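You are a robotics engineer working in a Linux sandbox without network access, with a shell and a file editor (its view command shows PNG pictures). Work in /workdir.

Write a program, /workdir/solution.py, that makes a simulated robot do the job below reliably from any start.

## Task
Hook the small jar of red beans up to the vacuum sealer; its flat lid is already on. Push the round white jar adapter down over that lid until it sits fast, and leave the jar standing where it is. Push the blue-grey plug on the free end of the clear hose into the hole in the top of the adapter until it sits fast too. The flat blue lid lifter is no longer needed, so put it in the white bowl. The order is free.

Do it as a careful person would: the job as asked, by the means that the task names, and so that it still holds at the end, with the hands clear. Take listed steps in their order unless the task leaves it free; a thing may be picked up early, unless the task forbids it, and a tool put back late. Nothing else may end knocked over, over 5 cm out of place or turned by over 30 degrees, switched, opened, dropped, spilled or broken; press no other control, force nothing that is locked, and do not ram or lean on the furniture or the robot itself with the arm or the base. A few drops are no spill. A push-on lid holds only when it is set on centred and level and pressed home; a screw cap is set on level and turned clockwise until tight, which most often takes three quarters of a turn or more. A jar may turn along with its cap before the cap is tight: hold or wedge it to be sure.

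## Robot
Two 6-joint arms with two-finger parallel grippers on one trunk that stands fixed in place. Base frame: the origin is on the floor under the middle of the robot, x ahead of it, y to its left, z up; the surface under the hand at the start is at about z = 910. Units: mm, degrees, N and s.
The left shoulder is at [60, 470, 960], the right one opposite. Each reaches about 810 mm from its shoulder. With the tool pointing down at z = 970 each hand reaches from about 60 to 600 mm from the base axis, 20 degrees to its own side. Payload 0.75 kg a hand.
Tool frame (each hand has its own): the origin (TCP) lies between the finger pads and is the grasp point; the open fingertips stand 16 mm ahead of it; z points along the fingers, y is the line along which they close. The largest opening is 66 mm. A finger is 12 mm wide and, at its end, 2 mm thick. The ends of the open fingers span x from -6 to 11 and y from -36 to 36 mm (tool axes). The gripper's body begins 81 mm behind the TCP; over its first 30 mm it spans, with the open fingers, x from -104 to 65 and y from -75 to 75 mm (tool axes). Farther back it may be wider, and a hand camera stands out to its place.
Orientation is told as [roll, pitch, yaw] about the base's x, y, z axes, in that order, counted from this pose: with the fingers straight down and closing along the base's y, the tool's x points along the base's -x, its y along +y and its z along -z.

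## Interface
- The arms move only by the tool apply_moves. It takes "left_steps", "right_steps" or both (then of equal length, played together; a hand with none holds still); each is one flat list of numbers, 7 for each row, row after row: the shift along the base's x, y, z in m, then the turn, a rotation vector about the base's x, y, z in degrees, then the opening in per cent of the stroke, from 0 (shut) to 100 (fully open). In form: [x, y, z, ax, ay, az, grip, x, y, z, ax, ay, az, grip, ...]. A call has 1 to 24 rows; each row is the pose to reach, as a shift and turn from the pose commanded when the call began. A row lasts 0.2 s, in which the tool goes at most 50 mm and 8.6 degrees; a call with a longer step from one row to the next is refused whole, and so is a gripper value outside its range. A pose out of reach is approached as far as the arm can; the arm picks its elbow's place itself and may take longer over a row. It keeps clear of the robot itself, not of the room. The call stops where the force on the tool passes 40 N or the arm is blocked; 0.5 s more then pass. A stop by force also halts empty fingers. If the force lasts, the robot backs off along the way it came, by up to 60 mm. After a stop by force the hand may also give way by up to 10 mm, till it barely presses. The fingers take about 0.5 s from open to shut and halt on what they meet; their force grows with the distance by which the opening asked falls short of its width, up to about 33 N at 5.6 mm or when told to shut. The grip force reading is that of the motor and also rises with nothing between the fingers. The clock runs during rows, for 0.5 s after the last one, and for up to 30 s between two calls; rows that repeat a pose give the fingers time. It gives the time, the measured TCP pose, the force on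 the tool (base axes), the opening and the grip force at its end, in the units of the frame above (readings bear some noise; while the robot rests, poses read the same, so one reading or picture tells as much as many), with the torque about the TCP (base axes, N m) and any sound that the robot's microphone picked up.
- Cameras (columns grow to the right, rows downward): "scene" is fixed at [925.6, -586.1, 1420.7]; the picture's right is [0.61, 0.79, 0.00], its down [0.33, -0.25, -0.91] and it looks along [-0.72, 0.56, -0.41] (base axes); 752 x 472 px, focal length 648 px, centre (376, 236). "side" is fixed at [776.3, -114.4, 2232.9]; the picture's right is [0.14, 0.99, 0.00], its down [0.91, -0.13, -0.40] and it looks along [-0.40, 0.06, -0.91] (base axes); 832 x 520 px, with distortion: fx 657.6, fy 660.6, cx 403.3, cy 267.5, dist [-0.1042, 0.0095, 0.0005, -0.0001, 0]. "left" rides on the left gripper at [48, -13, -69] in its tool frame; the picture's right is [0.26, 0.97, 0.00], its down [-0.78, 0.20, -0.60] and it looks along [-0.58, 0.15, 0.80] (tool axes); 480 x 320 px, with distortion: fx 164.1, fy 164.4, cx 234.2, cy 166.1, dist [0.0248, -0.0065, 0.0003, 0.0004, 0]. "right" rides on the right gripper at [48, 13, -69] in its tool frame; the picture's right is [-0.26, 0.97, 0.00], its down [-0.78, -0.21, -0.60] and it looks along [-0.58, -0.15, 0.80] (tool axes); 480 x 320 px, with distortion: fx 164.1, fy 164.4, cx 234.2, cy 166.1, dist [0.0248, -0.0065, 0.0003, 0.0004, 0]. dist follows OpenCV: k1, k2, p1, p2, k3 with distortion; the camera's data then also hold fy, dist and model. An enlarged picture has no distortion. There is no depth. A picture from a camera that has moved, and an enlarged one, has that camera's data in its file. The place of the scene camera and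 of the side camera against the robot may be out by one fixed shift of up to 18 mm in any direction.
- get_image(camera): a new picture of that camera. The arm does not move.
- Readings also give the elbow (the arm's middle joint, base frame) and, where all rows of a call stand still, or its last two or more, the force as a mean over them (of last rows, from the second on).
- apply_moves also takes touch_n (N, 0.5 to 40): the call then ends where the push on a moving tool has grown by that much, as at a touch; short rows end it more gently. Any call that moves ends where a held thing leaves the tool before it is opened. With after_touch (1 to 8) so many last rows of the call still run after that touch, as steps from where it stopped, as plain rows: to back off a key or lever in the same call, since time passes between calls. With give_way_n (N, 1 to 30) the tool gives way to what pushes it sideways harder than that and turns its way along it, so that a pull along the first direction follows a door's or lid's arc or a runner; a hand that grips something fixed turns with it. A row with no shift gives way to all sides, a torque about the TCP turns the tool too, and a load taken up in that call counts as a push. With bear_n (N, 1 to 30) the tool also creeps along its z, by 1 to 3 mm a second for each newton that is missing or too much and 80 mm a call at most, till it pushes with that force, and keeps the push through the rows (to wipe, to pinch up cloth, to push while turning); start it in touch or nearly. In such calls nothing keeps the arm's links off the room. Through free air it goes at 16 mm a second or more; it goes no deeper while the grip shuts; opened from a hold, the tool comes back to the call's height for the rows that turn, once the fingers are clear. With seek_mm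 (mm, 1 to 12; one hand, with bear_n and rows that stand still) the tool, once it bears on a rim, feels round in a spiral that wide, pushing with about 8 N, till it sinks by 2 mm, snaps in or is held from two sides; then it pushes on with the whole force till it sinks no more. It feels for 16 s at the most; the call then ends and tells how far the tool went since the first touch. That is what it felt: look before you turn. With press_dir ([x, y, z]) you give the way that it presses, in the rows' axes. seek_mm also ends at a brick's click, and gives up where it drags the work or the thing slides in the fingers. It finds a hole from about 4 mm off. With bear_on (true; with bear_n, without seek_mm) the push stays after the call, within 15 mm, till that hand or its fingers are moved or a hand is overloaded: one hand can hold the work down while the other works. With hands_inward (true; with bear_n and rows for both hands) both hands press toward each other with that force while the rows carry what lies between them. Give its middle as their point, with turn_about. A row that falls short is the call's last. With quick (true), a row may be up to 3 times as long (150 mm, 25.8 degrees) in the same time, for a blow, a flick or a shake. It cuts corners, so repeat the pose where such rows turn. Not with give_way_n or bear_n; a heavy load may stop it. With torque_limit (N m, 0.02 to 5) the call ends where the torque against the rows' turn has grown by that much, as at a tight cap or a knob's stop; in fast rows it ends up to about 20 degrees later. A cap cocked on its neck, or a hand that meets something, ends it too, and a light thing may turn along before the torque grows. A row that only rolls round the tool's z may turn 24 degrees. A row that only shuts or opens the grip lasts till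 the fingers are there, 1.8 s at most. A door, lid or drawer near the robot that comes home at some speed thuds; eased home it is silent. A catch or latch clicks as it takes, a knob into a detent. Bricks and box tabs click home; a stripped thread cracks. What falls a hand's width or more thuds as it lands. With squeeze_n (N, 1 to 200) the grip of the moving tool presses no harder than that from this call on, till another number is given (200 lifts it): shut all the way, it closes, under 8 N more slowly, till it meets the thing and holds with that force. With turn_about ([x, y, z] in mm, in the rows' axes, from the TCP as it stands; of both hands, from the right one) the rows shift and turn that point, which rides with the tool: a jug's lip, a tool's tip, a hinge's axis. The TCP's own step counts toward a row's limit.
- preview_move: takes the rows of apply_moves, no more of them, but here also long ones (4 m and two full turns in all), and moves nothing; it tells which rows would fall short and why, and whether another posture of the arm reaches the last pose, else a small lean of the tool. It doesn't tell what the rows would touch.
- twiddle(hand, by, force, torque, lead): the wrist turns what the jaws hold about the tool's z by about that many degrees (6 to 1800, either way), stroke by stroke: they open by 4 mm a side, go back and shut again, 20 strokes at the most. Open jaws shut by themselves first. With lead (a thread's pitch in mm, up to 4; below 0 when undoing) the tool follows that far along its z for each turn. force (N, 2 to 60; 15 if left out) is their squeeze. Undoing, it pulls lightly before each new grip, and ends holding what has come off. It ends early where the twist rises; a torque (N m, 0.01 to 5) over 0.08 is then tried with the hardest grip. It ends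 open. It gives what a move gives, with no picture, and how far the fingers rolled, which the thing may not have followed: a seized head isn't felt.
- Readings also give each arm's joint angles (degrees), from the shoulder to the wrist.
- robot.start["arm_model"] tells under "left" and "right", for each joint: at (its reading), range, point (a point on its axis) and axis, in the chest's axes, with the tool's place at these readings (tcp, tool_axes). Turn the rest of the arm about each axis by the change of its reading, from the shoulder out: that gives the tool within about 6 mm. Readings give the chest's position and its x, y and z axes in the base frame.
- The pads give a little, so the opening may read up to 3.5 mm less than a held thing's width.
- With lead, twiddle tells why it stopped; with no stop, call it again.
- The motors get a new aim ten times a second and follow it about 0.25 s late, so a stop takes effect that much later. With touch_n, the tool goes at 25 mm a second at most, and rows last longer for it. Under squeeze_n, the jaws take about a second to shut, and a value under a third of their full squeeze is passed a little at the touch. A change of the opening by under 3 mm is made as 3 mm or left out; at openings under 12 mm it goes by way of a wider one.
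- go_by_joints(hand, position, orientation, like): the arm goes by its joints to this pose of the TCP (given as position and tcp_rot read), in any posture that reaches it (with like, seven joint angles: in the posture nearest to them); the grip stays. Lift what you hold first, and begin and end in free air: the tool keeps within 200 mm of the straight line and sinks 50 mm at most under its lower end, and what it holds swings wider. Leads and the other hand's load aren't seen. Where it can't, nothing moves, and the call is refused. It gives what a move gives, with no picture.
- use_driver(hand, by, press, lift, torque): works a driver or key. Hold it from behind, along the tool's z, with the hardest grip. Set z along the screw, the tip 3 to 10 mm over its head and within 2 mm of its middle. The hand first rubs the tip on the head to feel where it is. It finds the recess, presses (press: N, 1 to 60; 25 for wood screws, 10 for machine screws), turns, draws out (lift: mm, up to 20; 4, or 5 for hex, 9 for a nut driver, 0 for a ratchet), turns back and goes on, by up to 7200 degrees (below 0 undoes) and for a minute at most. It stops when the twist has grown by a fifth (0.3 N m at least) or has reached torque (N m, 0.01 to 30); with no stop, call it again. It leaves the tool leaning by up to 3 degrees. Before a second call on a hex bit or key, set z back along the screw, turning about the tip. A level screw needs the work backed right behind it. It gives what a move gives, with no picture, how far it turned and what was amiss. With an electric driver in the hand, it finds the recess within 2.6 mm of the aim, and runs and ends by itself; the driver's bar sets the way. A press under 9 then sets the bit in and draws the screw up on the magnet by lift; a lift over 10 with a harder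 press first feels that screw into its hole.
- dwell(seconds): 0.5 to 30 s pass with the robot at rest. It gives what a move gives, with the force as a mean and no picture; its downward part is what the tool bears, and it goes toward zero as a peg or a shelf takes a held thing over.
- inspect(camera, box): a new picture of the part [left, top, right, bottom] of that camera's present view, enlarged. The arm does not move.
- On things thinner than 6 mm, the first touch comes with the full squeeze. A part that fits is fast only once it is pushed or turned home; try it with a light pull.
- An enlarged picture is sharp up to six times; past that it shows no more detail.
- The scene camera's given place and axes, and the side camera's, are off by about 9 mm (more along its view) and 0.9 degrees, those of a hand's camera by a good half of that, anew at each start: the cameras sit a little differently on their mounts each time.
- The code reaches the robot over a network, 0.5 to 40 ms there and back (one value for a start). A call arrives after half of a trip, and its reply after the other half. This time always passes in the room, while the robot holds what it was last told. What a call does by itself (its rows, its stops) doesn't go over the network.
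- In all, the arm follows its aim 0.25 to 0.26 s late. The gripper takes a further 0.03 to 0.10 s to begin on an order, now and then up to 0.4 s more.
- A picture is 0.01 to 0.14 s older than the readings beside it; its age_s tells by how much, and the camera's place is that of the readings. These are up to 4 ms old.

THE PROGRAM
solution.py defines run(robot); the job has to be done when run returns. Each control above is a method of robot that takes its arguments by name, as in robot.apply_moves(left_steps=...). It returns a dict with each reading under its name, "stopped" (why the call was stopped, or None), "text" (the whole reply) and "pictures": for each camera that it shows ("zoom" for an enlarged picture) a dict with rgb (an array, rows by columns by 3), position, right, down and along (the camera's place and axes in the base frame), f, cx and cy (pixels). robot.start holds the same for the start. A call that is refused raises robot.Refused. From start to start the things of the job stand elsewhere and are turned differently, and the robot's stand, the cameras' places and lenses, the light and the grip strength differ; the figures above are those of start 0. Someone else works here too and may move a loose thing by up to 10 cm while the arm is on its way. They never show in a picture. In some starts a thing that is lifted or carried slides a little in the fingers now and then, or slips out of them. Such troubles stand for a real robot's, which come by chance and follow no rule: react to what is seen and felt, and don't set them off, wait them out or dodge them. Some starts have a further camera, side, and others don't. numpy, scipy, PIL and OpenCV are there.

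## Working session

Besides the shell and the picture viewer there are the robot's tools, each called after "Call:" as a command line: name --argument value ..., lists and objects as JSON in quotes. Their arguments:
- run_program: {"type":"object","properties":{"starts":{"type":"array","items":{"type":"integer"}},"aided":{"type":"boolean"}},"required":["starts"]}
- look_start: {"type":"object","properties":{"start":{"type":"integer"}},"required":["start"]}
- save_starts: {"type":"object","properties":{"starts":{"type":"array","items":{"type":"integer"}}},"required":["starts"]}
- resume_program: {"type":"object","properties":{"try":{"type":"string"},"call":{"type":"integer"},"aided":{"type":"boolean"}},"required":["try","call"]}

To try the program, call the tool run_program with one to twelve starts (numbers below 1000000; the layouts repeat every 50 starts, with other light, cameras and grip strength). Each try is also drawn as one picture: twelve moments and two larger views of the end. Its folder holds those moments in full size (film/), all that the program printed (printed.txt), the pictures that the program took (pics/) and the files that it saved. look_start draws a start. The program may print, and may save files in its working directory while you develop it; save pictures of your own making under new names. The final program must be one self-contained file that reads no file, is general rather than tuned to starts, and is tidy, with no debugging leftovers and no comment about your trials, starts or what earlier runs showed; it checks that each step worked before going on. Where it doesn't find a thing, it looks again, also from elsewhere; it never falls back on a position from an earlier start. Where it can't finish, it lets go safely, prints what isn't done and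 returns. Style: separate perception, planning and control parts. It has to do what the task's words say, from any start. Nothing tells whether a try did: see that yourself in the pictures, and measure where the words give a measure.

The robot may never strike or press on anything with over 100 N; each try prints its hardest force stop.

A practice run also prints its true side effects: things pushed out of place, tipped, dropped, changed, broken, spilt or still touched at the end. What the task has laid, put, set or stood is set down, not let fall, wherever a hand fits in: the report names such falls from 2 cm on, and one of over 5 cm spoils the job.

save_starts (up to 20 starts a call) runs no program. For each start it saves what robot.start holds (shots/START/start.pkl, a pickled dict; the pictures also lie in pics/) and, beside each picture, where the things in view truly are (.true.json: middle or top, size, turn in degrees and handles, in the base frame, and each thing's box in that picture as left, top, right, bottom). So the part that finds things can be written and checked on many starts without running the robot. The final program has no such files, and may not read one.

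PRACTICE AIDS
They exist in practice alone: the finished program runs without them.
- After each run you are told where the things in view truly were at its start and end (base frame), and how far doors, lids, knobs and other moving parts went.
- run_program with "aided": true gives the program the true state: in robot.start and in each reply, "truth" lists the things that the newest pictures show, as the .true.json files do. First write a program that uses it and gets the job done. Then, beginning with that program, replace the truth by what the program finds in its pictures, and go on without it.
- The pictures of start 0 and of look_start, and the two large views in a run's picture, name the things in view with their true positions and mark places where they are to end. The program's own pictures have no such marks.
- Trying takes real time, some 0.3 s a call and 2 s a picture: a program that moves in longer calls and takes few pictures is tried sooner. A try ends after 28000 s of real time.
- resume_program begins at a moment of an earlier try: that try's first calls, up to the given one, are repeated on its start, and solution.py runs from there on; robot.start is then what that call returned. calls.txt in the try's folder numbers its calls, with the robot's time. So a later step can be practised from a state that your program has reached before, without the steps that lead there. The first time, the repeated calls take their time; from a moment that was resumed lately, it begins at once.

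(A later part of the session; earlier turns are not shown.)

View /workdir/view/m.png

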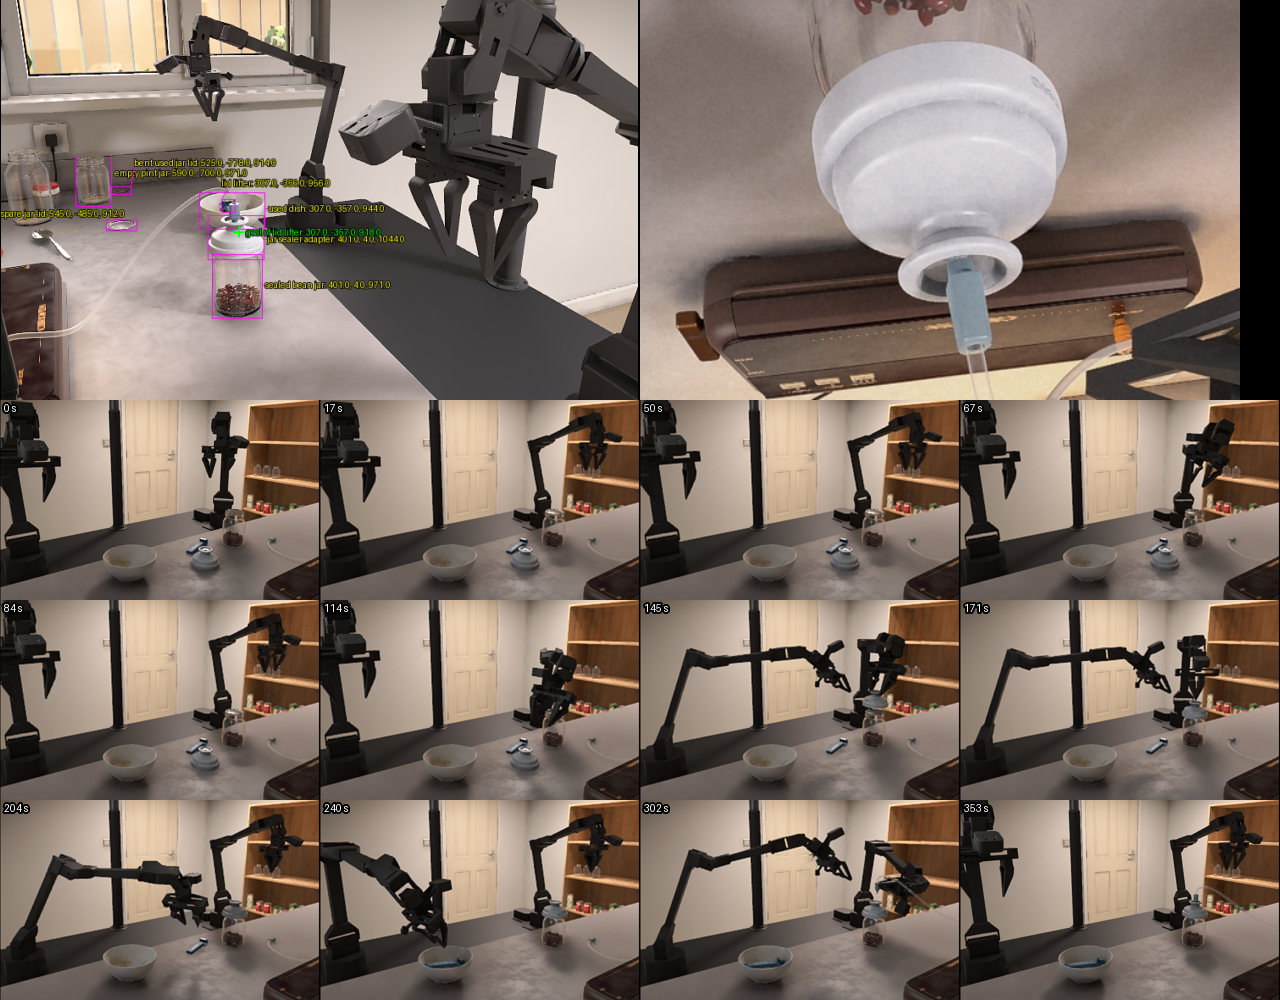

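Call:
run_program --starts '[750,752,753,755,756,759,760,763,764,765,767,768]'

```text
start 750: the program ran to its end; ended at 515 s after 268 calls; force stops 0; side effects: none; picture: runs/052_start750/film.png
truly, at the start (base frame, mm): sealed bean jar middle [339.0, 194.0, 971.0], turned 20.0 degrees; jar sealer adapter middle [466.0, -4.0, 936.0], turned -3.0 degrees; lid lifter middle [291.0, 25.0, 919.0], turned -163.0 degrees; used dish top [373.0, -207.0, 918.0], turned 115.0 degrees; sealed bean jar lid middle [339.0, 194.0, 1032.0], turned -49.0 degrees; grey hose plug middle [442.0, 339.0, 916.0], turned -78.0 degrees; used dish middle [373.0, -207.0, 944.0], turned 115.0 degrees; spare jar lid middle [545.0, -385.0, 912.0], turned -50.0 degrees; empty pint jar middle [590.0, -600.0, 971.0], turned -80.0 degrees; bent used jar lid middle [525.0, -678.0, 914.0], turned 110.0 degrees; clear hose middle [609.0, 290.0, 956.0]; top right unit drawer middle [457.0, -455.0, 781.0], slid to 0.0 (shut 0.0, open 475.0)
truly, at the end (base frame, mm): sealed bean jar middle [339.0, 193.0, 971.0], turned 20.0 degrees; jar sealer adapter middle [339.0, 193.0, 1044.0], turned -6.0 degrees; lid lifter middle [373.0, -206.0, 956.0], turned -163.0 degrees; used dish top [373.0, -207.0, 918.0], turned 115.0 degrees; grey hose plug middle [339.0, 194.0, 1077.0], turned 84.0 degrees; sealed bean jar lid middle [339.0, 193.0, 1032.0], turned -48.0 degrees; clear hose middle [541.0, 248.0, 1070.0]; spare jar lid middle [545.0, -385.0, 912.0], turned -50.0 degrees; used dish middle [373.0, -207.0, 944.0], turned 115.0 degrees; empty pint jar middle [590.0, -600.0, 971.0], turned -80.0 degrees; bent used jar lid middle [525.0, -678.0, 914.0], turned 110.0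 degrees; top right unit drawer middle [457.0, -455.0, 781.0], slid to 0.0 (shut 0.0, open 475.0); screw band middle [685.0, 472.0, 919.0], turned -90.0 degrees
truly, parts that move: top right unit drawer slides from 0 (shut) to 475 (open) mm: 0 at the start, 0 to 0 on the way, 0 at the end; sealer lock lever turns from 0 (shut) to 75 (open) degrees: 0 at the start, 0 to 0 on the way, -0 at the end; sealer lid turns from 0 (shut) to 100 (open) degrees: -0 at the start, -0 to -0 on the way, -0 at the end; stop button slides from 0 (shut) to 2 (open) mm: -0 at the start, -0 to -0 on the way, -0 at the end; vacuum button slides from 0 (shut) to 2 (open) mm: -0 at the start, -0 to -0 on the way, -0 at the end; dial turns from 0 (shut) to 355 (open) degrees: 0 at the start, 0 to 0 on the way, 0 at the end; right middle cupboard door turns from 0 (shut) to 108 (open) degrees: 0 at the start, 0 to 0 on the way, 0 at the end

start 752: the program ran to its end; ended at 329 s after 222 calls; force stops 0; side effects: none; picture: runs/052_start752/film.png
truly, at the start (base frame, mm): sealed bean jar middle [320.0, 208.0, 971.0], turned -43.0 degrees; jar sealer adapter middle [463.0, 1.0, 936.0], turned -1.0 degrees; lid lifter middle [367.0, -4.0, 919.0], turned -111.0 degrees; used dish top [307.0, -168.0, 918.0], turned -78.0 degrees; sealed bean jar lid middle [320.0, 208.0, 1032.0], turned -113.0 degrees; grey hose plug middle [442.0, 339.0, 916.0], turned -78.0 degrees; spare jar lid middle [545.0, -385.0, 912.0], turned -50.0 degrees; used dish middle [307.0, -168.0, 944.0], turned -78.0 degrees; empty pint jar middle [590.0, -600.0, 971.0], turned -80.0 degrees; bent used jar lid middle [525.0, -678.0, 914.0], turned 110.0 degrees; top right unit drawer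 middle [457.0, -455.0, 781.0], slid to 0.0 (shut 0.0, open 475.0); clear hose middle [609.0, 290.0, 956.0]
truly, at the end (base frame, mm): sealed bean jar middle [320.0, 207.0, 971.0], turned -43.0 degrees; jar sealer adapter middle [320.0, 207.0, 1044.0], turned 2.0 degrees; lid lifter middle [306.0, -167.0, 956.0], turned -111.0 degrees; used dish top [307.0, -168.0, 918.0], turned -78.0 degrees; grey hose plug middle [320.0, 208.0, 1077.0], turned 88.0 degrees; sealed bean jar lid middle [320.0, 207.0, 1032.0], turned -111.0 degrees; clear hose middle [530.0, 253.0, 1070.0]; spare jar lid middle [545.0, -385.0, 912.0], turned -50.0 degrees; empty pint jar middle [590.0, -600.0, 971.0], turned -80.0 degrees; used dish middle [307.0, -168.0, 944.0], turned -78.0 degrees; bent used jar lid middle [525.0, -678.0, 914.0], turned 110.0 degrees; top right unit drawer middle [457.0, -455.0, 781.0], slid to 0.0 (shut 0.0, open 475.0); screw band middle [685.0, 472.0, 919.0], turned -90.0 degrees; flat jar lid middle [685.0, 472.0, 912.0], turned 70.0 degrees
truly, parts that move: top right unit drawer slides from 0 (shut) to 475 (open) mm: 0 at the start, 0 to 0 on the way, 0 at the end; sealer lid turns from 0 (shut) to 100 (open) degrees: -0 at the start, -0 to -0 on the way, -0 at the end; sealer lock lever turns from 0 (shut) to 75 (open) degrees: 0 at the start, 0 to 0 on the way, -0 at the end; vacuum button slides from 0 (shut) to 2 (open) mm: -0 at the start, -0 to -0 on the way, -0 at the end; seal button slides from 0 (shut) to 2 (open) mm: -0 at the start, -0 to -0 on the way, -0 at the end; stop button slides from 0 (shut) to 2 (open) mm: -0 at the start, -0 to -0 on the way, -0 at the end; right middle cupboard door turns from 0 (shut) to 108 (open) degrees: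 0 at the start, 0 to 0 on the way, 0 at the end

start 753: the program ran to its end; ended at 351 s after 219 calls; force stops 0; side effects: none; picture: runs/052_start753/film.png
truly, at the start (base frame, mm): sealed bean jar middle [424.0, 199.0, 971.0], turned -118.0 degrees; jar sealer adapter middle [430.0, 9.0, 936.0], turned 173.0 degrees; lid lifter middle [417.0, -91.0, 919.0], turned 8.0 degrees; used dish top [407.0, -236.0, 918.0], turned 166.0 degrees; sealed bean jar lid middle [424.0, 199.0, 1032.0], turned 172.0 degrees; used dish middle [407.0, -236.0, 944.0], turned 166.0 degrees; grey hose plug middle [492.0, 289.0, 916.0], turned -78.0 degrees; clear hose middle [659.0, 240.0, 956.0]
truly, at the end (base frame, mm): sealed bean jar middle [424.0, 198.0, 971.0], turned -118.0 degrees; jar sealer adapter middle [424.0, 198.0, 1044.0], turned 173.0 degrees; lid lifter middle [406.0, -233.0, 957.0], turned 8.0 degrees; used dish top [407.0, -236.0, 918.0], turned 166.0 degrees; grey hose plug middle [424.0, 199.0, 1077.0], turned 74.0 degrees; sealed bean jar lid middle [424.0, 198.0, 1032.0], turned 173.0 degrees; used dish middle [407.0, -236.0, 944.0], turned 166.0 degrees; spare jar lid middle [595.0, -435.0, 912.0], turned -50.0 degrees; clear hose middle [612.0, 221.0, 1067.0]; empty pint jar middle [640.0, -650.0, 971.0], turned -80.0 degrees; top right unit drawer middle [507.0, -505.0, 781.0], slid to 0.0 (shut 0.0, open 475.0); kitchen scale tare button middle [514.0, 775.0, 929.0], slid to -0.0 (shut 0.0, open 2.0); bent used jar lid middle [575.0, -728.0, 914.0], turned 110.0 degrees
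truly, parts that move: top right unit drawer slides from 0 (shut) to 475 (open) mm: 0 at the start, 0 to 0 on the way, 0 at the end; sealer lid turns from 0 (shut) to 100 (open) degrees: -0 at the start, -0 to -0 on the way, -0 at the end; sealer lock lever turns from 0 (shut) to 75 (open) degrees: 0 at the start, 0 to 0 on the way, -0 at the end; vacuum button slides from 0 (shut) to 2 (open) mm: -0 at the start, -0 to -0 on the way, -0 at the end; seal button slides from 0 (shut) to 2 (open) mm: -0 at the start, -0 to -0 on the way, -0 at the end; stop button slides from 0 (shut) to 2 (open) mm: -0 at the start, -0 to -0 on the way, -0 at the end; right middle cupboard door turns from 0 (shut) to 108 (open) degrees: 0 at the start, 0 to 0 on the way, 0 at the end; second right unit drawer slides from 0 (shut) to 475 (open) mm: 0 at the start, 0 to 0 on the way, 0 at the end

start 755: the program ran to its end; ended at 304 s after 197 calls; force stops 0; side effects: none; picture: runs/052_start755/film.png
truly, at the start (base frame, mm): sealed bean jar middle [375.0, 210.0, 971.0], turned -28.0 degrees; jar sealer adapter middle [370.0, 73.0, 936.0], turned -85.0 degrees; lid lifter middle [264.0, -21.0, 919.0], turned 94.0 degrees; used dish top [483.0, -141.0, 918.0], turned 147.0 degrees; sealed bean jar lid middle [375.0, 210.0, 1032.0], turned -97.0 degrees; grey hose plug middle [442.0, 339.0, 916.0], turned -78.0 degrees; spare jar lid middle [545.0, -385.0, 912.0], turned -50.0 degrees; empty pint jar middle [590.0, -600.0, 971.0], turned -80.0 degrees; bent used jar lid middle [525.0, -678.0, 914.0], turned 110.0 degrees; clear hose middle [609.0, 290.0, 956.0]; used dish middle [483.0, -141.0, 944.0], turned 147.0 degrees
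truly, at the end (base frame, mm): sealed bean jar middle [375.0, 210.0, 971.0], turned -28.0 degrees; jar sealer adapter middle [375.0, 210.0, 1044.0], turned -86.0 degrees; lid lifter middle [479.0, -146.0, 958.0], turned 63.0 degrees; used dish top [481.0, -143.0, 918.0], turned 148.0 degrees; grey hose plug middle [376.0, 210.0, 1077.0], turned 72.0 degrees; sealed bean jar lid middle [375.0, 210.0, 1032.0], turned -96.0 degrees; clear hose middle [563.0, 254.0, 1067.0]; spare jar lid middle [545.0, -385.0, 912.0], turned -50.0 degrees; empty pint jar middle [590.0, -600.0, 971.0], turned -80.0 degrees; bent used jar lid middle [525.0, -678.0, 914.0], turned 110.0 degrees; used dish middle [481.0, -143.0, 944.0], turned 148.0 degrees
truly, parts that move: sealer lock lever turns from 0 (shut) to 75 (open) degrees: 0 at the start, 0 to 0 on the way, -0 at the end; stop button slides from 0 (shut) to 2 (open) mm: -0 at the start, -0 to -0 on the way, -0 at the end; seal button slides from 0 (shut) to 2 (open) mm: -0 at the start, -0 to -0 on the way, -0 at the end; sealer lid turns from 0 (shut) to 100 (open) degrees: -0 at the start, -0 to -0 on the way, -0 at the end; top right unit drawer slides from 0 (shut) to 475 (open) mm: 0 at the start, 0 to 0 on the way, 0 at the end; right middle cupboard door turns from 0 (shut) to 108 (open) degrees: 0 at the start, 0 to 0 on the way, 0 at the end; vacuum button slides from 0 (shut) to 2 (open) mm: -0 at the start, -0 to -0 on the way, -0 at the end

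start 756: the program ran to its end; ended at 325 s after 195 calls; force stops 0; side effects: none; picture: runs/052_start756/film.png
truly, at the start (base frame, mm): sealed bean jar middle [316.0, 62.0, 971.0], turned -122.0 degrees; jar sealer adapter middle [477.0, -65.0, 936.0], turned -67.0 degrees; lid lifter middle [275.0, -87.0, 919.0], turned -61.0 degrees; used dish top [320.0, -292.0, 918.0], turned -8.0 degrees; sealed bean jar lid middle [316.0, 62.0, 1032.0], turned 168.0 degrees; used dish middle [320.0, -292.0, 944.0], turned -8.0 degrees; grey hose plug middle [442.0, 239.0, 916.0], turned -78.0 degrees; clear hose middle [609.0, 190.0, 956.0]
truly, at the end (base frame, mm): sealed bean jar middle [317.0, 63.0, 971.0], turned -122.0 degrees; jar sealer adapter middle [317.0, 63.0, 1044.0], turned -67.0 degrees; lid lifter middle [320.0, -291.0, 956.0], turned -75.0 degrees; used dish top [320.0, -292.0, 918.0], turned -8.0 degrees; used dish middle [320.0, -292.0, 944.0], turned -8.0 degrees; spare jar lid middle [545.0, -485.0, 912.0], turned -50.0 degrees; kitchen scale tare button middle [464.0, 725.0, 929.0], slid to -0.0 (shut 0.0, open 2.0); empty pint jar middle [590.0, -700.0, 971.0], turned -80.0 degrees; clear hose middle [525.0, 129.0, 1067.0]; grey hose plug middle [318.0, 64.0, 1077.0], turned 76.0 degrees; dehydrator timer dial middle [661.0, 675.0, 1020.0], turned to 0.0 degrees (shut 0.0, open 270.0); sealed bean jar lid middle [317.0, 63.0, 1032.0], turned 170.0 degrees
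truly, parts that move: kitchen scale tare button slides from 0 (shut) to 2 (open) mm: -0 at the start, -0 to -0 on the way, -0 at the end; dehydrator timer dial turns from 0 (shut) to 270 (open) degrees: 0 at the start, 0 to 0 on the way, 0 at the end; top right unit drawer slides from 0 (shut) to 475 (open) mm: 0 at the start, 0 to 0 on the way, 0 at the end; sealer lock lever turns from 0 (shut) to 75 (open) degrees: 0 at the start, 0 to 0 on the way, 0 at the end; sealer lid turns from 0 (shut) to 100 (open) degrees: -0 at the start, -0 to -0 on the way, -0 at the end; seal button slides from 0 (shut) to 2 (open) mm: -0 at the start, -0 to -0 on the way, -0 at the end; stop button slides from 0 (shut) to 2 (open) mm: -0 at the start, -0 to -0 on the way, -0 at the end; vacuum button slides from 0 (shut) to 2 (open) mm: -0 at the start, -0 to -0 on the way, -0 at the end

start 759: the program ran to its end; ended at 487 s after 302 calls; force stops 0; side effects: none; picture: runs/052_start759/film.png
truly, at the start (base frame, mm): sealed bean jar middle [407.0, 135.0, 971.0], turned 107.0 degrees; jar sealer adapter middle [487.0, -6.0, 936.0], turned -118.0 degrees; lid lifter middle [325.0, -96.0, 919.0], turned 78.0 degrees; used dish top [467.0, -312.0, 918.0], turned -97.0 degrees; sealed bean jar lid middle [407.0, 135.0, 1032.0], turned 37.0 degrees; grey hose plug middle [442.0, 239.0, 916.0], turned -78.0 degrees; used dish middle [467.0, -312.0, 944.0], turned -97.0 degrees; clear hose middle [609.0, 190.0, 956.0]
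truly, at the end (base frame, mm): sealed bean jar middle [403.0, 134.0, 971.0], turned 108.0 degrees; jar sealer adapter middle [403.0, 134.0, 1044.0], turned -116.0 degrees; lid lifter middle [465.0, -315.0, 956.0], turned 77.0 degrees; used dish top [465.0, -315.0, 918.0], turned -95.0 degrees; used dish middle [465.0, -315.0, 944.0], turned -95.0 degrees; spare jar lid middle [545.0, -485.0, 912.0], turned -50.0 degrees; grey hose plug middle [403.0, 135.0, 1077.0], turned 59.0 degrees; kitchen scale tare button middle [464.0, 725.0, 929.0], slid to -0.0 (shut 0.0, open 2.0); sealed bean jar lid middle [403.0, 134.0, 1032.0], turned 40.0 degrees; empty pint jar middle [590.0, -700.0, 971.0], turned -80.0 degrees; clear hose middle [577.0, 161.0, 1065.0]; dehydrator timer dial middle [661.0, 675.0, 1020.0], turned to 0.0 degrees (shut 0.0, open 270.0)
truly, parts that move: kitchen scale tare button slides from 0 (shut) to 2 (open) mm: -0 at the start, -0 to -0 on the way, -0 at the end; dehydrator timer dial turns from 0 (shut) to 270 (open) degrees: 0 at the start, 0 to 0 on the way, 0 at the end; top right unit drawer slides from 0 (shut) to 475 (open) mm: 0 at the start, 0 to 0 on the way, 0 at the end; sealer lock lever turns from 0 (shut) to 75 (open) degrees: 0 at the start, 0 to 0 on the way, -0 at the end; sealer lid turns from 0 (shut) to 100 (open) degrees: -0 at the start, -0 to -0 on the way, -0 at the end; vacuum button slides from 0 (shut) to 2 (open) mm: -0 at the start, -0 to -0 on the way, -0 at the end; seal button slides from 0 (shut) to 2 (open) mm: -0 at the start, -0 to -0 on the way, -0 at the end; stop button slides from 0 (shut) to 2 (open) mm: -0 at the start, -0 to -0 on the way, -0 at the end

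start 760: the program ran to its end; ended at 362 s after 246 calls; force stops 0; side effects: none; picture: runs/052_start760/film.png
truly, at the start (base frame, mm): sealed bean jar middle [381.0, 115.0, 971.0], turned -161.0 degrees; jar sealer adapter middle [521.0, 29.0, 936.0], turned -14.0 degrees; lid lifter middle [352.0, -108.0, 919.0], turned 6.0 degrees; used dish top [462.0, -257.0, 918.0], turned 90.0 degrees; sealed bean jar lid middle [381.0, 115.0, 1032.0], turned 130.0 degrees; used dish middle [462.0, -257.0, 944.0], turned 90.0 degrees; grey hose plug middle [492.0, 289.0, 916.0], turned -78.0 degrees
truly, at the end (base frame, mm): sealed bean jar middle [384.0, 119.0, 971.0], turned -158.0 degrees; jar sealer adapter middle [384.0, 119.0, 1044.0], turned 2.0 degrees; lid lifter middle [460.0, -258.0, 956.0], turned 6.0 degrees; used dish top [460.0, -257.0, 918.0], turned 91.0 degrees; used dish middle [460.0, -257.0, 944.0], turned 91.0 degrees; grey hose plug middle [384.0, 120.0, 1077.0], turned 72.0 degrees; spare jar lid middle [595.0, -435.0, 912.0], turned -50.0 degrees; sealed bean jar lid middle [384.0, 119.0, 1032.0], turned 133.0 degrees; clear hose middle [587.0, 184.0, 1070.0]; empty pint jar middle [640.0, -650.0, 971.0], turned -80.0 degrees; top right unit drawer middle [507.0, -505.0, 781.0], slid to 0.0 (shut 0.0, open 475.0); bent used jar lid middle [575.0, -728.0, 914.0], turned 110.0 degrees
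truly, parts that move: top right unit drawer slides from 0 (shut) to 475 (open) mm: 0 at the start, 0 to 0 on the way, 0 at the end; sealer lock lever turns from 0 (shut) to 75 (open) degrees: 0 at the start, 0 to 0 on the way, 0 at the end; sealer lid turns from 0 (shut) to 100 (open) degrees: -0 at the start, -0 to -0 on the way, -0 at the end; vacuum button slides from 0 (shut) to 2 (open) mm: -0 at the start, -0 to -0 on the way, -0 at the end; seal button slides from 0 (shut) to 2 (open) mm: -0 at the start, -0 to -0 on the way, -0 at the end; stop button slides from 0 (shut) to 2 (open) mm: -0 at the start, -0 to -0 on the way, -0 at the end; right middle cupboard door turns from 0 (shut) to 108 (open) degrees: 0 at the start, 0 to 0 on the way, 0 at the end; second right unit drawer slides from 0 (shut) to 475 (open) mm: 0 at the start, 0 to 0 on the way, 0 at the end

start 763: the program ran to its end; ended at 605 s after 339 calls; force stops 0; side effects: none; picture: runs/052_start763/film.png
truly, at the start (base frame, mm): sealed bean jar middle [547.0, 276.0, 971.0], turned -105.0 degrees; jar sealer adapter middle [501.0, 148.0, 936.0], turned -84.0 degrees; lid lifter middle [303.0, 120.0, 919.0], turned -78.0 degrees; used dish top [511.0, -150.0, 918.0], turned -111.0 degrees; empty pint jar middle [640.0, -550.0, 971.0], turned -80.0 degrees; bent used jar lid middle [575.0, -628.0, 914.0], turned 110.0 degrees; spare jar lid middle [595.0, -335.0, 912.0], turned -50.0 degrees; top right unit drawer middle [507.0, -405.0, 781.0], slid to 0.0 (shut 0.0, open 475.0); used dish middle [511.0, -150.0, 944.0], turned -111.0 degrees; kitchen scale tare button middle [514.0, 875.0, 929.0], slid to -0.0 (shut 0.0, open 2.0)
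truly, at the end (base frame, mm): sealed bean jar middle [546.0, 276.0, 971.0], turned -105.0 degrees; jar sealer adapter middle [546.0, 276.0, 1044.0], turned -82.0 degrees; lid lifter middle [510.0, -150.0, 956.0], turned -109.0 degrees; used dish top [511.0, -151.0, 918.0], turned -111.0 degrees; grey hose plug middle [546.0, 276.0, 1077.0], turned 101.0 degrees; sealed bean jar lid middle [546.0, 276.0, 1032.0], turned -173.0 degrees; empty pint jar middle [640.0, -550.0, 971.0], turned -80.0 degrees; bent used jar lid middle [575.0, -628.0, 914.0], turned 110.0 degrees; spare jar lid middle [595.0, -335.0, 912.0], turned -50.0 degrees; clear hose middle [683.0, 312.0, 1047.0]; used dish middle [511.0, -151.0, 944.0], turned -111.0 degrees
truly, parts that move: top right unit drawer slides from 0 (shut) to 475 (open) mm: 0 at the start, 0 to 0 on the way, 0 at the end; kitchen scale tare button slides from 0 (shut) to 2 (open) mm: -0 at the start, -0 to -0 on the way, -0 at the end; sealer lock lever turns from 0 (shut) to 75 (open) degrees: 0 at the start, 0 to 0 on the way, -0 at the end; sealer lid turns from 0 (shut) to 100 (open) degrees: -0 at the start, -0 to -0 on the way, -0 at the end; vacuum button slides from 0 (shut) to 2 (open) mm: -0 at the start, -0 to -0 on the way, -0 at the end; right middle cupboard door turns from 0 (shut) to 108 (open) degrees: 0 at the start, 0 to 0 on the way, 0 at the end; stop button slides from 0 (shut) to 2 (open) mm: -0 at the start, -0 to -0 on the way, -0 at the end; seal button slides from 0 (shut) to 2 (open) mm: -0 at the start, -0 to -0 on the way, -0 at the end

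start 764: the program ran to its end; ended at 541 s after 285 calls; force stops 0; side effects: none; picture: runs/052_start764/film.png
truly, at the start (base frame, mm): sealed bean jar middle [310.0, 61.0, 971.0], turned 144.0 degrees; jar sealer adapter middle [495.0, -103.0, 936.0], turned 101.0 degrees; lid lifter middle [272.0, -194.0, 919.0], turned 116.0 degrees; used dish top [390.0, -364.0, 918.0], turned -160.0 degrees; sealed bean jar lid middle [310.0, 61.0, 1032.0], turned 74.0 degrees; used dish middle [390.0, -364.0, 944.0], turned -160.0 degrees; grey hose plug middle [442.0, 239.0, 916.0], turned -78.0 degrees; clear hose middle [609.0, 190.0, 956.0]
truly, at the end (base frame, mm): sealed bean jar middle [313.0, 62.0, 971.0], turned 145.0 degrees; jar sealer adapter middle [313.0, 62.0, 1044.0], turned 88.0 degrees; lid lifter middle [389.0, -364.0, 956.0], turned 135.0 degrees; used dish top [389.0, -363.0, 918.0], turned -159.0 degrees; used dish middle [389.0, -363.0, 944.0], turned -159.0 degrees; spare jar lid middle [545.0, -485.0, 912.0], turned -50.0 degrees; kitchen scale tare button middle [464.0, 725.0, 929.0], slid to -0.0 (shut 0.0, open 2.0); empty pint jar middle [590.0, -700.0, 971.0], turned -80.0 degrees; clear hose middle [522.0, 128.0, 1067.0]; grey hose plug middle [313.0, 63.0, 1077.0], turned 73.0 degrees; dehydrator timer dial middle [661.0, 675.0, 1020.0], turned to 0.0 degrees (shut 0.0, open 270.0); sealed bean jar lid middle [313.0, 62.0, 1032.0], turned 76.0 degrees; bent used jar lid middle [525.0, -778.0, 914.0], turned 110.0 degrees
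truly, parts that move: kitchen scale tare button slides from 0 (shut) to 2 (open) mm: -0 at the start, -0 to -0 on the way, -0 at the end; dehydrator timer dial turns from 0 (shut) to 270 (open) degrees: 0 at the start, 0 to 0 on the way, 0 at the end; top right unit drawer slides from 0 (shut) to 475 (open) mm: 0 at the start, 0 to 0 on the way, 0 at the end; sealer lock lever turns from 0 (shut) to 75 (open) degrees: 0 at the start, 0 to 0 on the way, 0 at the end; sealer lid turns from 0 (shut) to 100 (open) degrees: -0 at the start, -0 to -0 on the way, -0 at the end; stop button slides from 0 (shut) to 2 (open) mm: -0 at the start, -0 to -0 on the way, -0 at the end; seal button slides from 0 (shut) to 2 (open) mm: -0 at the start, -0 to -0 on the way, -0 at the end; vacuum button slides from 0 (shut) to 2 (open) mm: -0 at the start, -0 to -0 on the way, -0 at the end

start 765: the program ran to its end; ended at 358 s after 212 calls; force stops 0; side effects: none; picture: runs/052_start765/film.png
truly, at the start (base frame, mm): sealed bean jar middle [316.0, 201.0, 971.0], turned 115.0 degrees; jar sealer adapter middle [447.0, 134.0, 936.0], turned -21.0 degrees; lid lifter middle [317.0, 80.0, 919.0], turned -40.0 degrees; used dish top [372.0, -139.0, 918.0], turned -120.0 degrees; sealed bean jar lid middle [316.0, 201.0, 1032.0], turned 45.0 degrees; empty pint jar middle [590.0, -550.0, 971.0], turned -80.0 degrees; grey hose plug middle [442.0, 389.0, 916.0], turned -78.0 degrees; bent used jar lid middle [525.0, -628.0, 914.0], turned 110.0 degrees; spare jar lid middle [545.0, -335.0, 912.0], turned -50.0 degrees; used dish middle [372.0, -139.0, 944.0], turned -120.0 degrees; top right unit drawer middle [457.0, -405.0, 781.0], slid to 0.0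 (shut 0.0, open 475.0); clear hose middle [609.0, 340.0, 956.0]; vacuum sealer plug middle [680.0, -688.0, 1052.0], turned 180.0 degrees
truly, at the end (base frame, mm): sealed bean jar middle [316.0, 200.0, 971.0], turned 115.0 degrees; jar sealer adapter middle [316.0, 200.0, 1044.0], turned -22.0 degrees; lid lifter middle [372.0, -140.0, 957.0], turned -54.0 degrees; used dish top [372.0, -139.0, 918.0], turned -120.0 degrees; grey hose plug middle [316.0, 200.0, 1077.0], turned 83.0 degrees; clear hose middle [523.0, 272.0, 1068.0]; sealed bean jar lid middle [316.0, 200.0, 1032.0], turned 46.0 degrees; empty pint jar middle [590.0, -550.0, 971.0], turned -80.0 degrees; bent used jar lid middle [525.0, -628.0, 914.0], turned 110.0 degrees; spare jar lid middle [545.0, -335.0, 912.0], turned -50.0 degrees; used dish middle [372.0, -139.0, 944.0], turned -120.0 degrees; top right unit drawer middle [457.0, -405.0, 781.0], slid to 0.0 (shut 0.0, open 475.0); vacuum sealer plug middle [680.0, -688.0, 1052.0], turned 180.0 degrees; screw band middle [685.0, 522.0, 919.0], turned -90.0 degrees; dial middle [705.0, -560.0, 958.0], turned to 0.0 degrees (shut 0.0, open 355.0)
truly, parts that move: top right unit drawer slides from 0 (shut) to 475 (open) mm: 0 at the start, 0 to 0 on the way, 0 at the end; sealer lock lever turns from 0 (shut) to 75 (open) degrees: 0 at the start, 0 to 0 on the way, -0 at the end; dial turns from 0 (shut) to 355 (open) degrees: 0 at the start, 0 to 0 on the way, 0 at the end; sealer lid turns from 0 (shut) to 100 (open) degrees: -0 at the start, -0 to -0 on the way, -0 at the end; right middle cupboard door turns from 0 (shut) to 108 (open) degrees: 0 at the start, 0 to 0 on the way, 0 at the end; second right unit drawer slides from 0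 (shut) to 475 (open) mm: 0 at the start, 0 to 0 on the way, 0 at the end; vacuum button slides from 0 (shut) to 2 (open) mm: -0 at the start, -0 to -0 on the way, -0 at the end; seal button slides from 0 (shut) to 2 (open) mm: -0 at the start, -0 to -0 on the way, -0 at the end

start 767: the program ran to its end; ended at 506 s after 279 calls; force stops 0; side effects: none; picture: runs/052_start767/film.png
truly, at the start (base frame, mm): sealed bean jar middle [427.0, 203.0, 971.0], turned -96.0 degrees; jar sealer adapter middle [525.0, 39.0, 936.0], turned -174.0 degrees; lid lifter middle [412.0, -28.0, 919.0], turned -108.0 degrees; used dish top [424.0, -221.0, 918.0], turned 120.0 degrees; sealed bean jar lid middle [427.0, 203.0, 1032.0], turned -166.0 degrees; grey hose plug middle [492.0, 289.0, 916.0], turned -78.0 degrees; used dish middle [424.0, -221.0, 944.0], turned 120.0 degrees; spare jar lid middle [595.0, -435.0, 912.0], turned -50.0 degrees; clear hose middle [659.0, 240.0, 956.0]; empty pint jar middle [640.0, -650.0, 971.0], turned -80.0 degrees; top right unit drawer middle [507.0, -505.0, 781.0], slid to 0.0 (shut 0.0, open 475.0)
truly, at the end (base frame, mm): sealed bean jar middle [426.0, 203.0, 971.0], turned -96.0 degrees; jar sealer adapter middle [426.0, 203.0, 1044.0], turned -175.0 degrees; lid lifter middle [424.0, -221.0, 956.0], turned -106.0 degrees; used dish top [424.0, -221.0, 918.0], turned 120.0 degrees; grey hose plug middle [426.0, 203.0, 1077.0], turned 72.0 degrees; sealed bean jar lid middle [426.0, 203.0, 1032.0], turned -165.0 degrees; used dish middle [424.0, -221.0, 944.0], turned 120.0 degrees; spare jar lid middle [595.0, -435.0, 912.0], turned -50.0 degrees; clear hose middle [613.0, 224.0, 1067.0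]; empty pint jar middle [640.0, -650.0, 971.0], turned -80.0 degrees; top right unit drawer middle [507.0, -505.0, 781.0], slid to 0.0 (shut 0.0, open 475.0); kitchen scale tare button middle [514.0, 775.0, 929.0], slid to -0.0 (shut 0.0, open 2.0); bent used jar lid middle [575.0, -728.0, 914.0], turned 110.0 degrees
truly, parts that move: top right unit drawer slides from 0 (shut) to 475 (open) mm: 0 at the start, 0 to 0 on the way, 0 at the end; kitchen scale tare button slides from 0 (shut) to 2 (open) mm: -0 at the start, -0 to -0 on the way, -0 at the end; sealer lid turns from 0 (shut) to 100 (open) degrees: -0 at the start, -0 to -0 on the way, -0 at the end; vacuum button slides from 0 (shut) to 2 (open) mm: -0 at the start, -0 to -0 on the way, -0 at the end; seal button slides from 0 (shut) to 2 (open) mm: -0 at the start, -0 to -0 on the way, -0 at the end; right middle cupboard door turns from 0 (shut) to 108 (open) degrees: 0 at the start, 0 to 0 on the way, 0 at the end; second right unit drawer slides from 0 (shut) to 475 (open) mm: 0 at the start, 0 to 0 on the way, 0 at the end; dehydrator timer dial turns from 0 (shut) to 270 (open) degrees: 0 at the start, 0 to 0 on the way, 0 at the end

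start 768: the program ran to its end; ended at 426 s after 238 calls; force stops 0; side effects: none; picture: runs/052_start768/film.png
truly, at the start (base frame, mm): sealed bean jar middle [311.0, 128.0, 971.0], turned 65.0 degrees; jar sealer adapter middle [469.0, -2.0, 936.0], turned -136.0 degrees; lid lifter middle [279.0, -135.0, 919.0], turned 12.0 degrees; used dish top [397.0, -315.0, 918.0], turned 7.0 degrees; sealed bean jar lid middle [311.0, 128.0, 1032.0], turned -5.0 degrees; grey hose plug middle [442.0, 239.0, 916.0], turned -78.0 degrees; used dish middle [397.0, -315.0, 944.0], turned 7.0 degrees; clear hose middle [609.0, 190.0, 956.0]
truly, at the end (base frame, mm): sealed bean jar middle [310.0, 127.0, 971.0], turned 65.0 degrees; jar sealer adapter middle [310.0, 127.0, 1044.0], turned -140.0 degrees; lid lifter middle [397.0, -313.0, 956.0], turned 16.0 degrees; used dish top [398.0, -315.0, 918.0], turned 8.0 degrees; used dish middle [398.0, -315.0, 944.0], turned 8.0 degrees; spare jar lid middle [545.0, -485.0, 912.0], turned -50.0 degrees; grey hose plug middle [311.0, 128.0, 1077.0], turned 61.0 degrees; sealed bean jar lid middle [310.0, 127.0, 1032.0], turned -4.0 degrees; kitchen scale tare button middle [464.0, 725.0, 929.0], slid to -0.0 (shut 0.0, open 2.0); clear hose middle [525.0, 160.0, 1069.0]; empty pint jar middle [590.0, -700.0, 971.0], turned -80.0 degrees; dehydrator timer dial middle [661.0, 675.0, 1020.0], turned to 0.0 degrees (shut 0.0, open 270.0); bent used jar lid middle [525.0, -778.0, 914.0], turned 110.0 degrees
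truly, parts that move: kitchen scale tare button slides from 0 (shut) to 2 (open) mm: -0 at the start, -0 to -0 on the way, -0 at the end; dehydrator timer dial turns from 0 (shut) to 270 (open) degrees: 0 at the start, 0 to 0 on the way, 0 at the end; top right unit drawer slides from 0 (shut) to 475 (open) mm: 0 at the start, 0 to 0 on the way, 0 at the end; sealer lock lever turns from 0 (shut) to 75 (open) degrees: 0 at the start, 0 to 0 on the way, 0 at the end; sealer lid turns from 0 (shut) to 100 (open) degrees: -0 at the start, -0 to -0 on the way, -0 at the end; vacuum button slides from 0 (shut) to 2 (open) mm: -0 at the start, -0 to -0 on the way, -0 at the end; seal button slides from 0 (shut) to 2 (open) mm: -0 at the start, -0 to -0 on the way, -0 at the end; stop button slides from 0 (shut) to 2 (open) mm: -0 at the start, -0 to -0 on the way, -0 at the end
```

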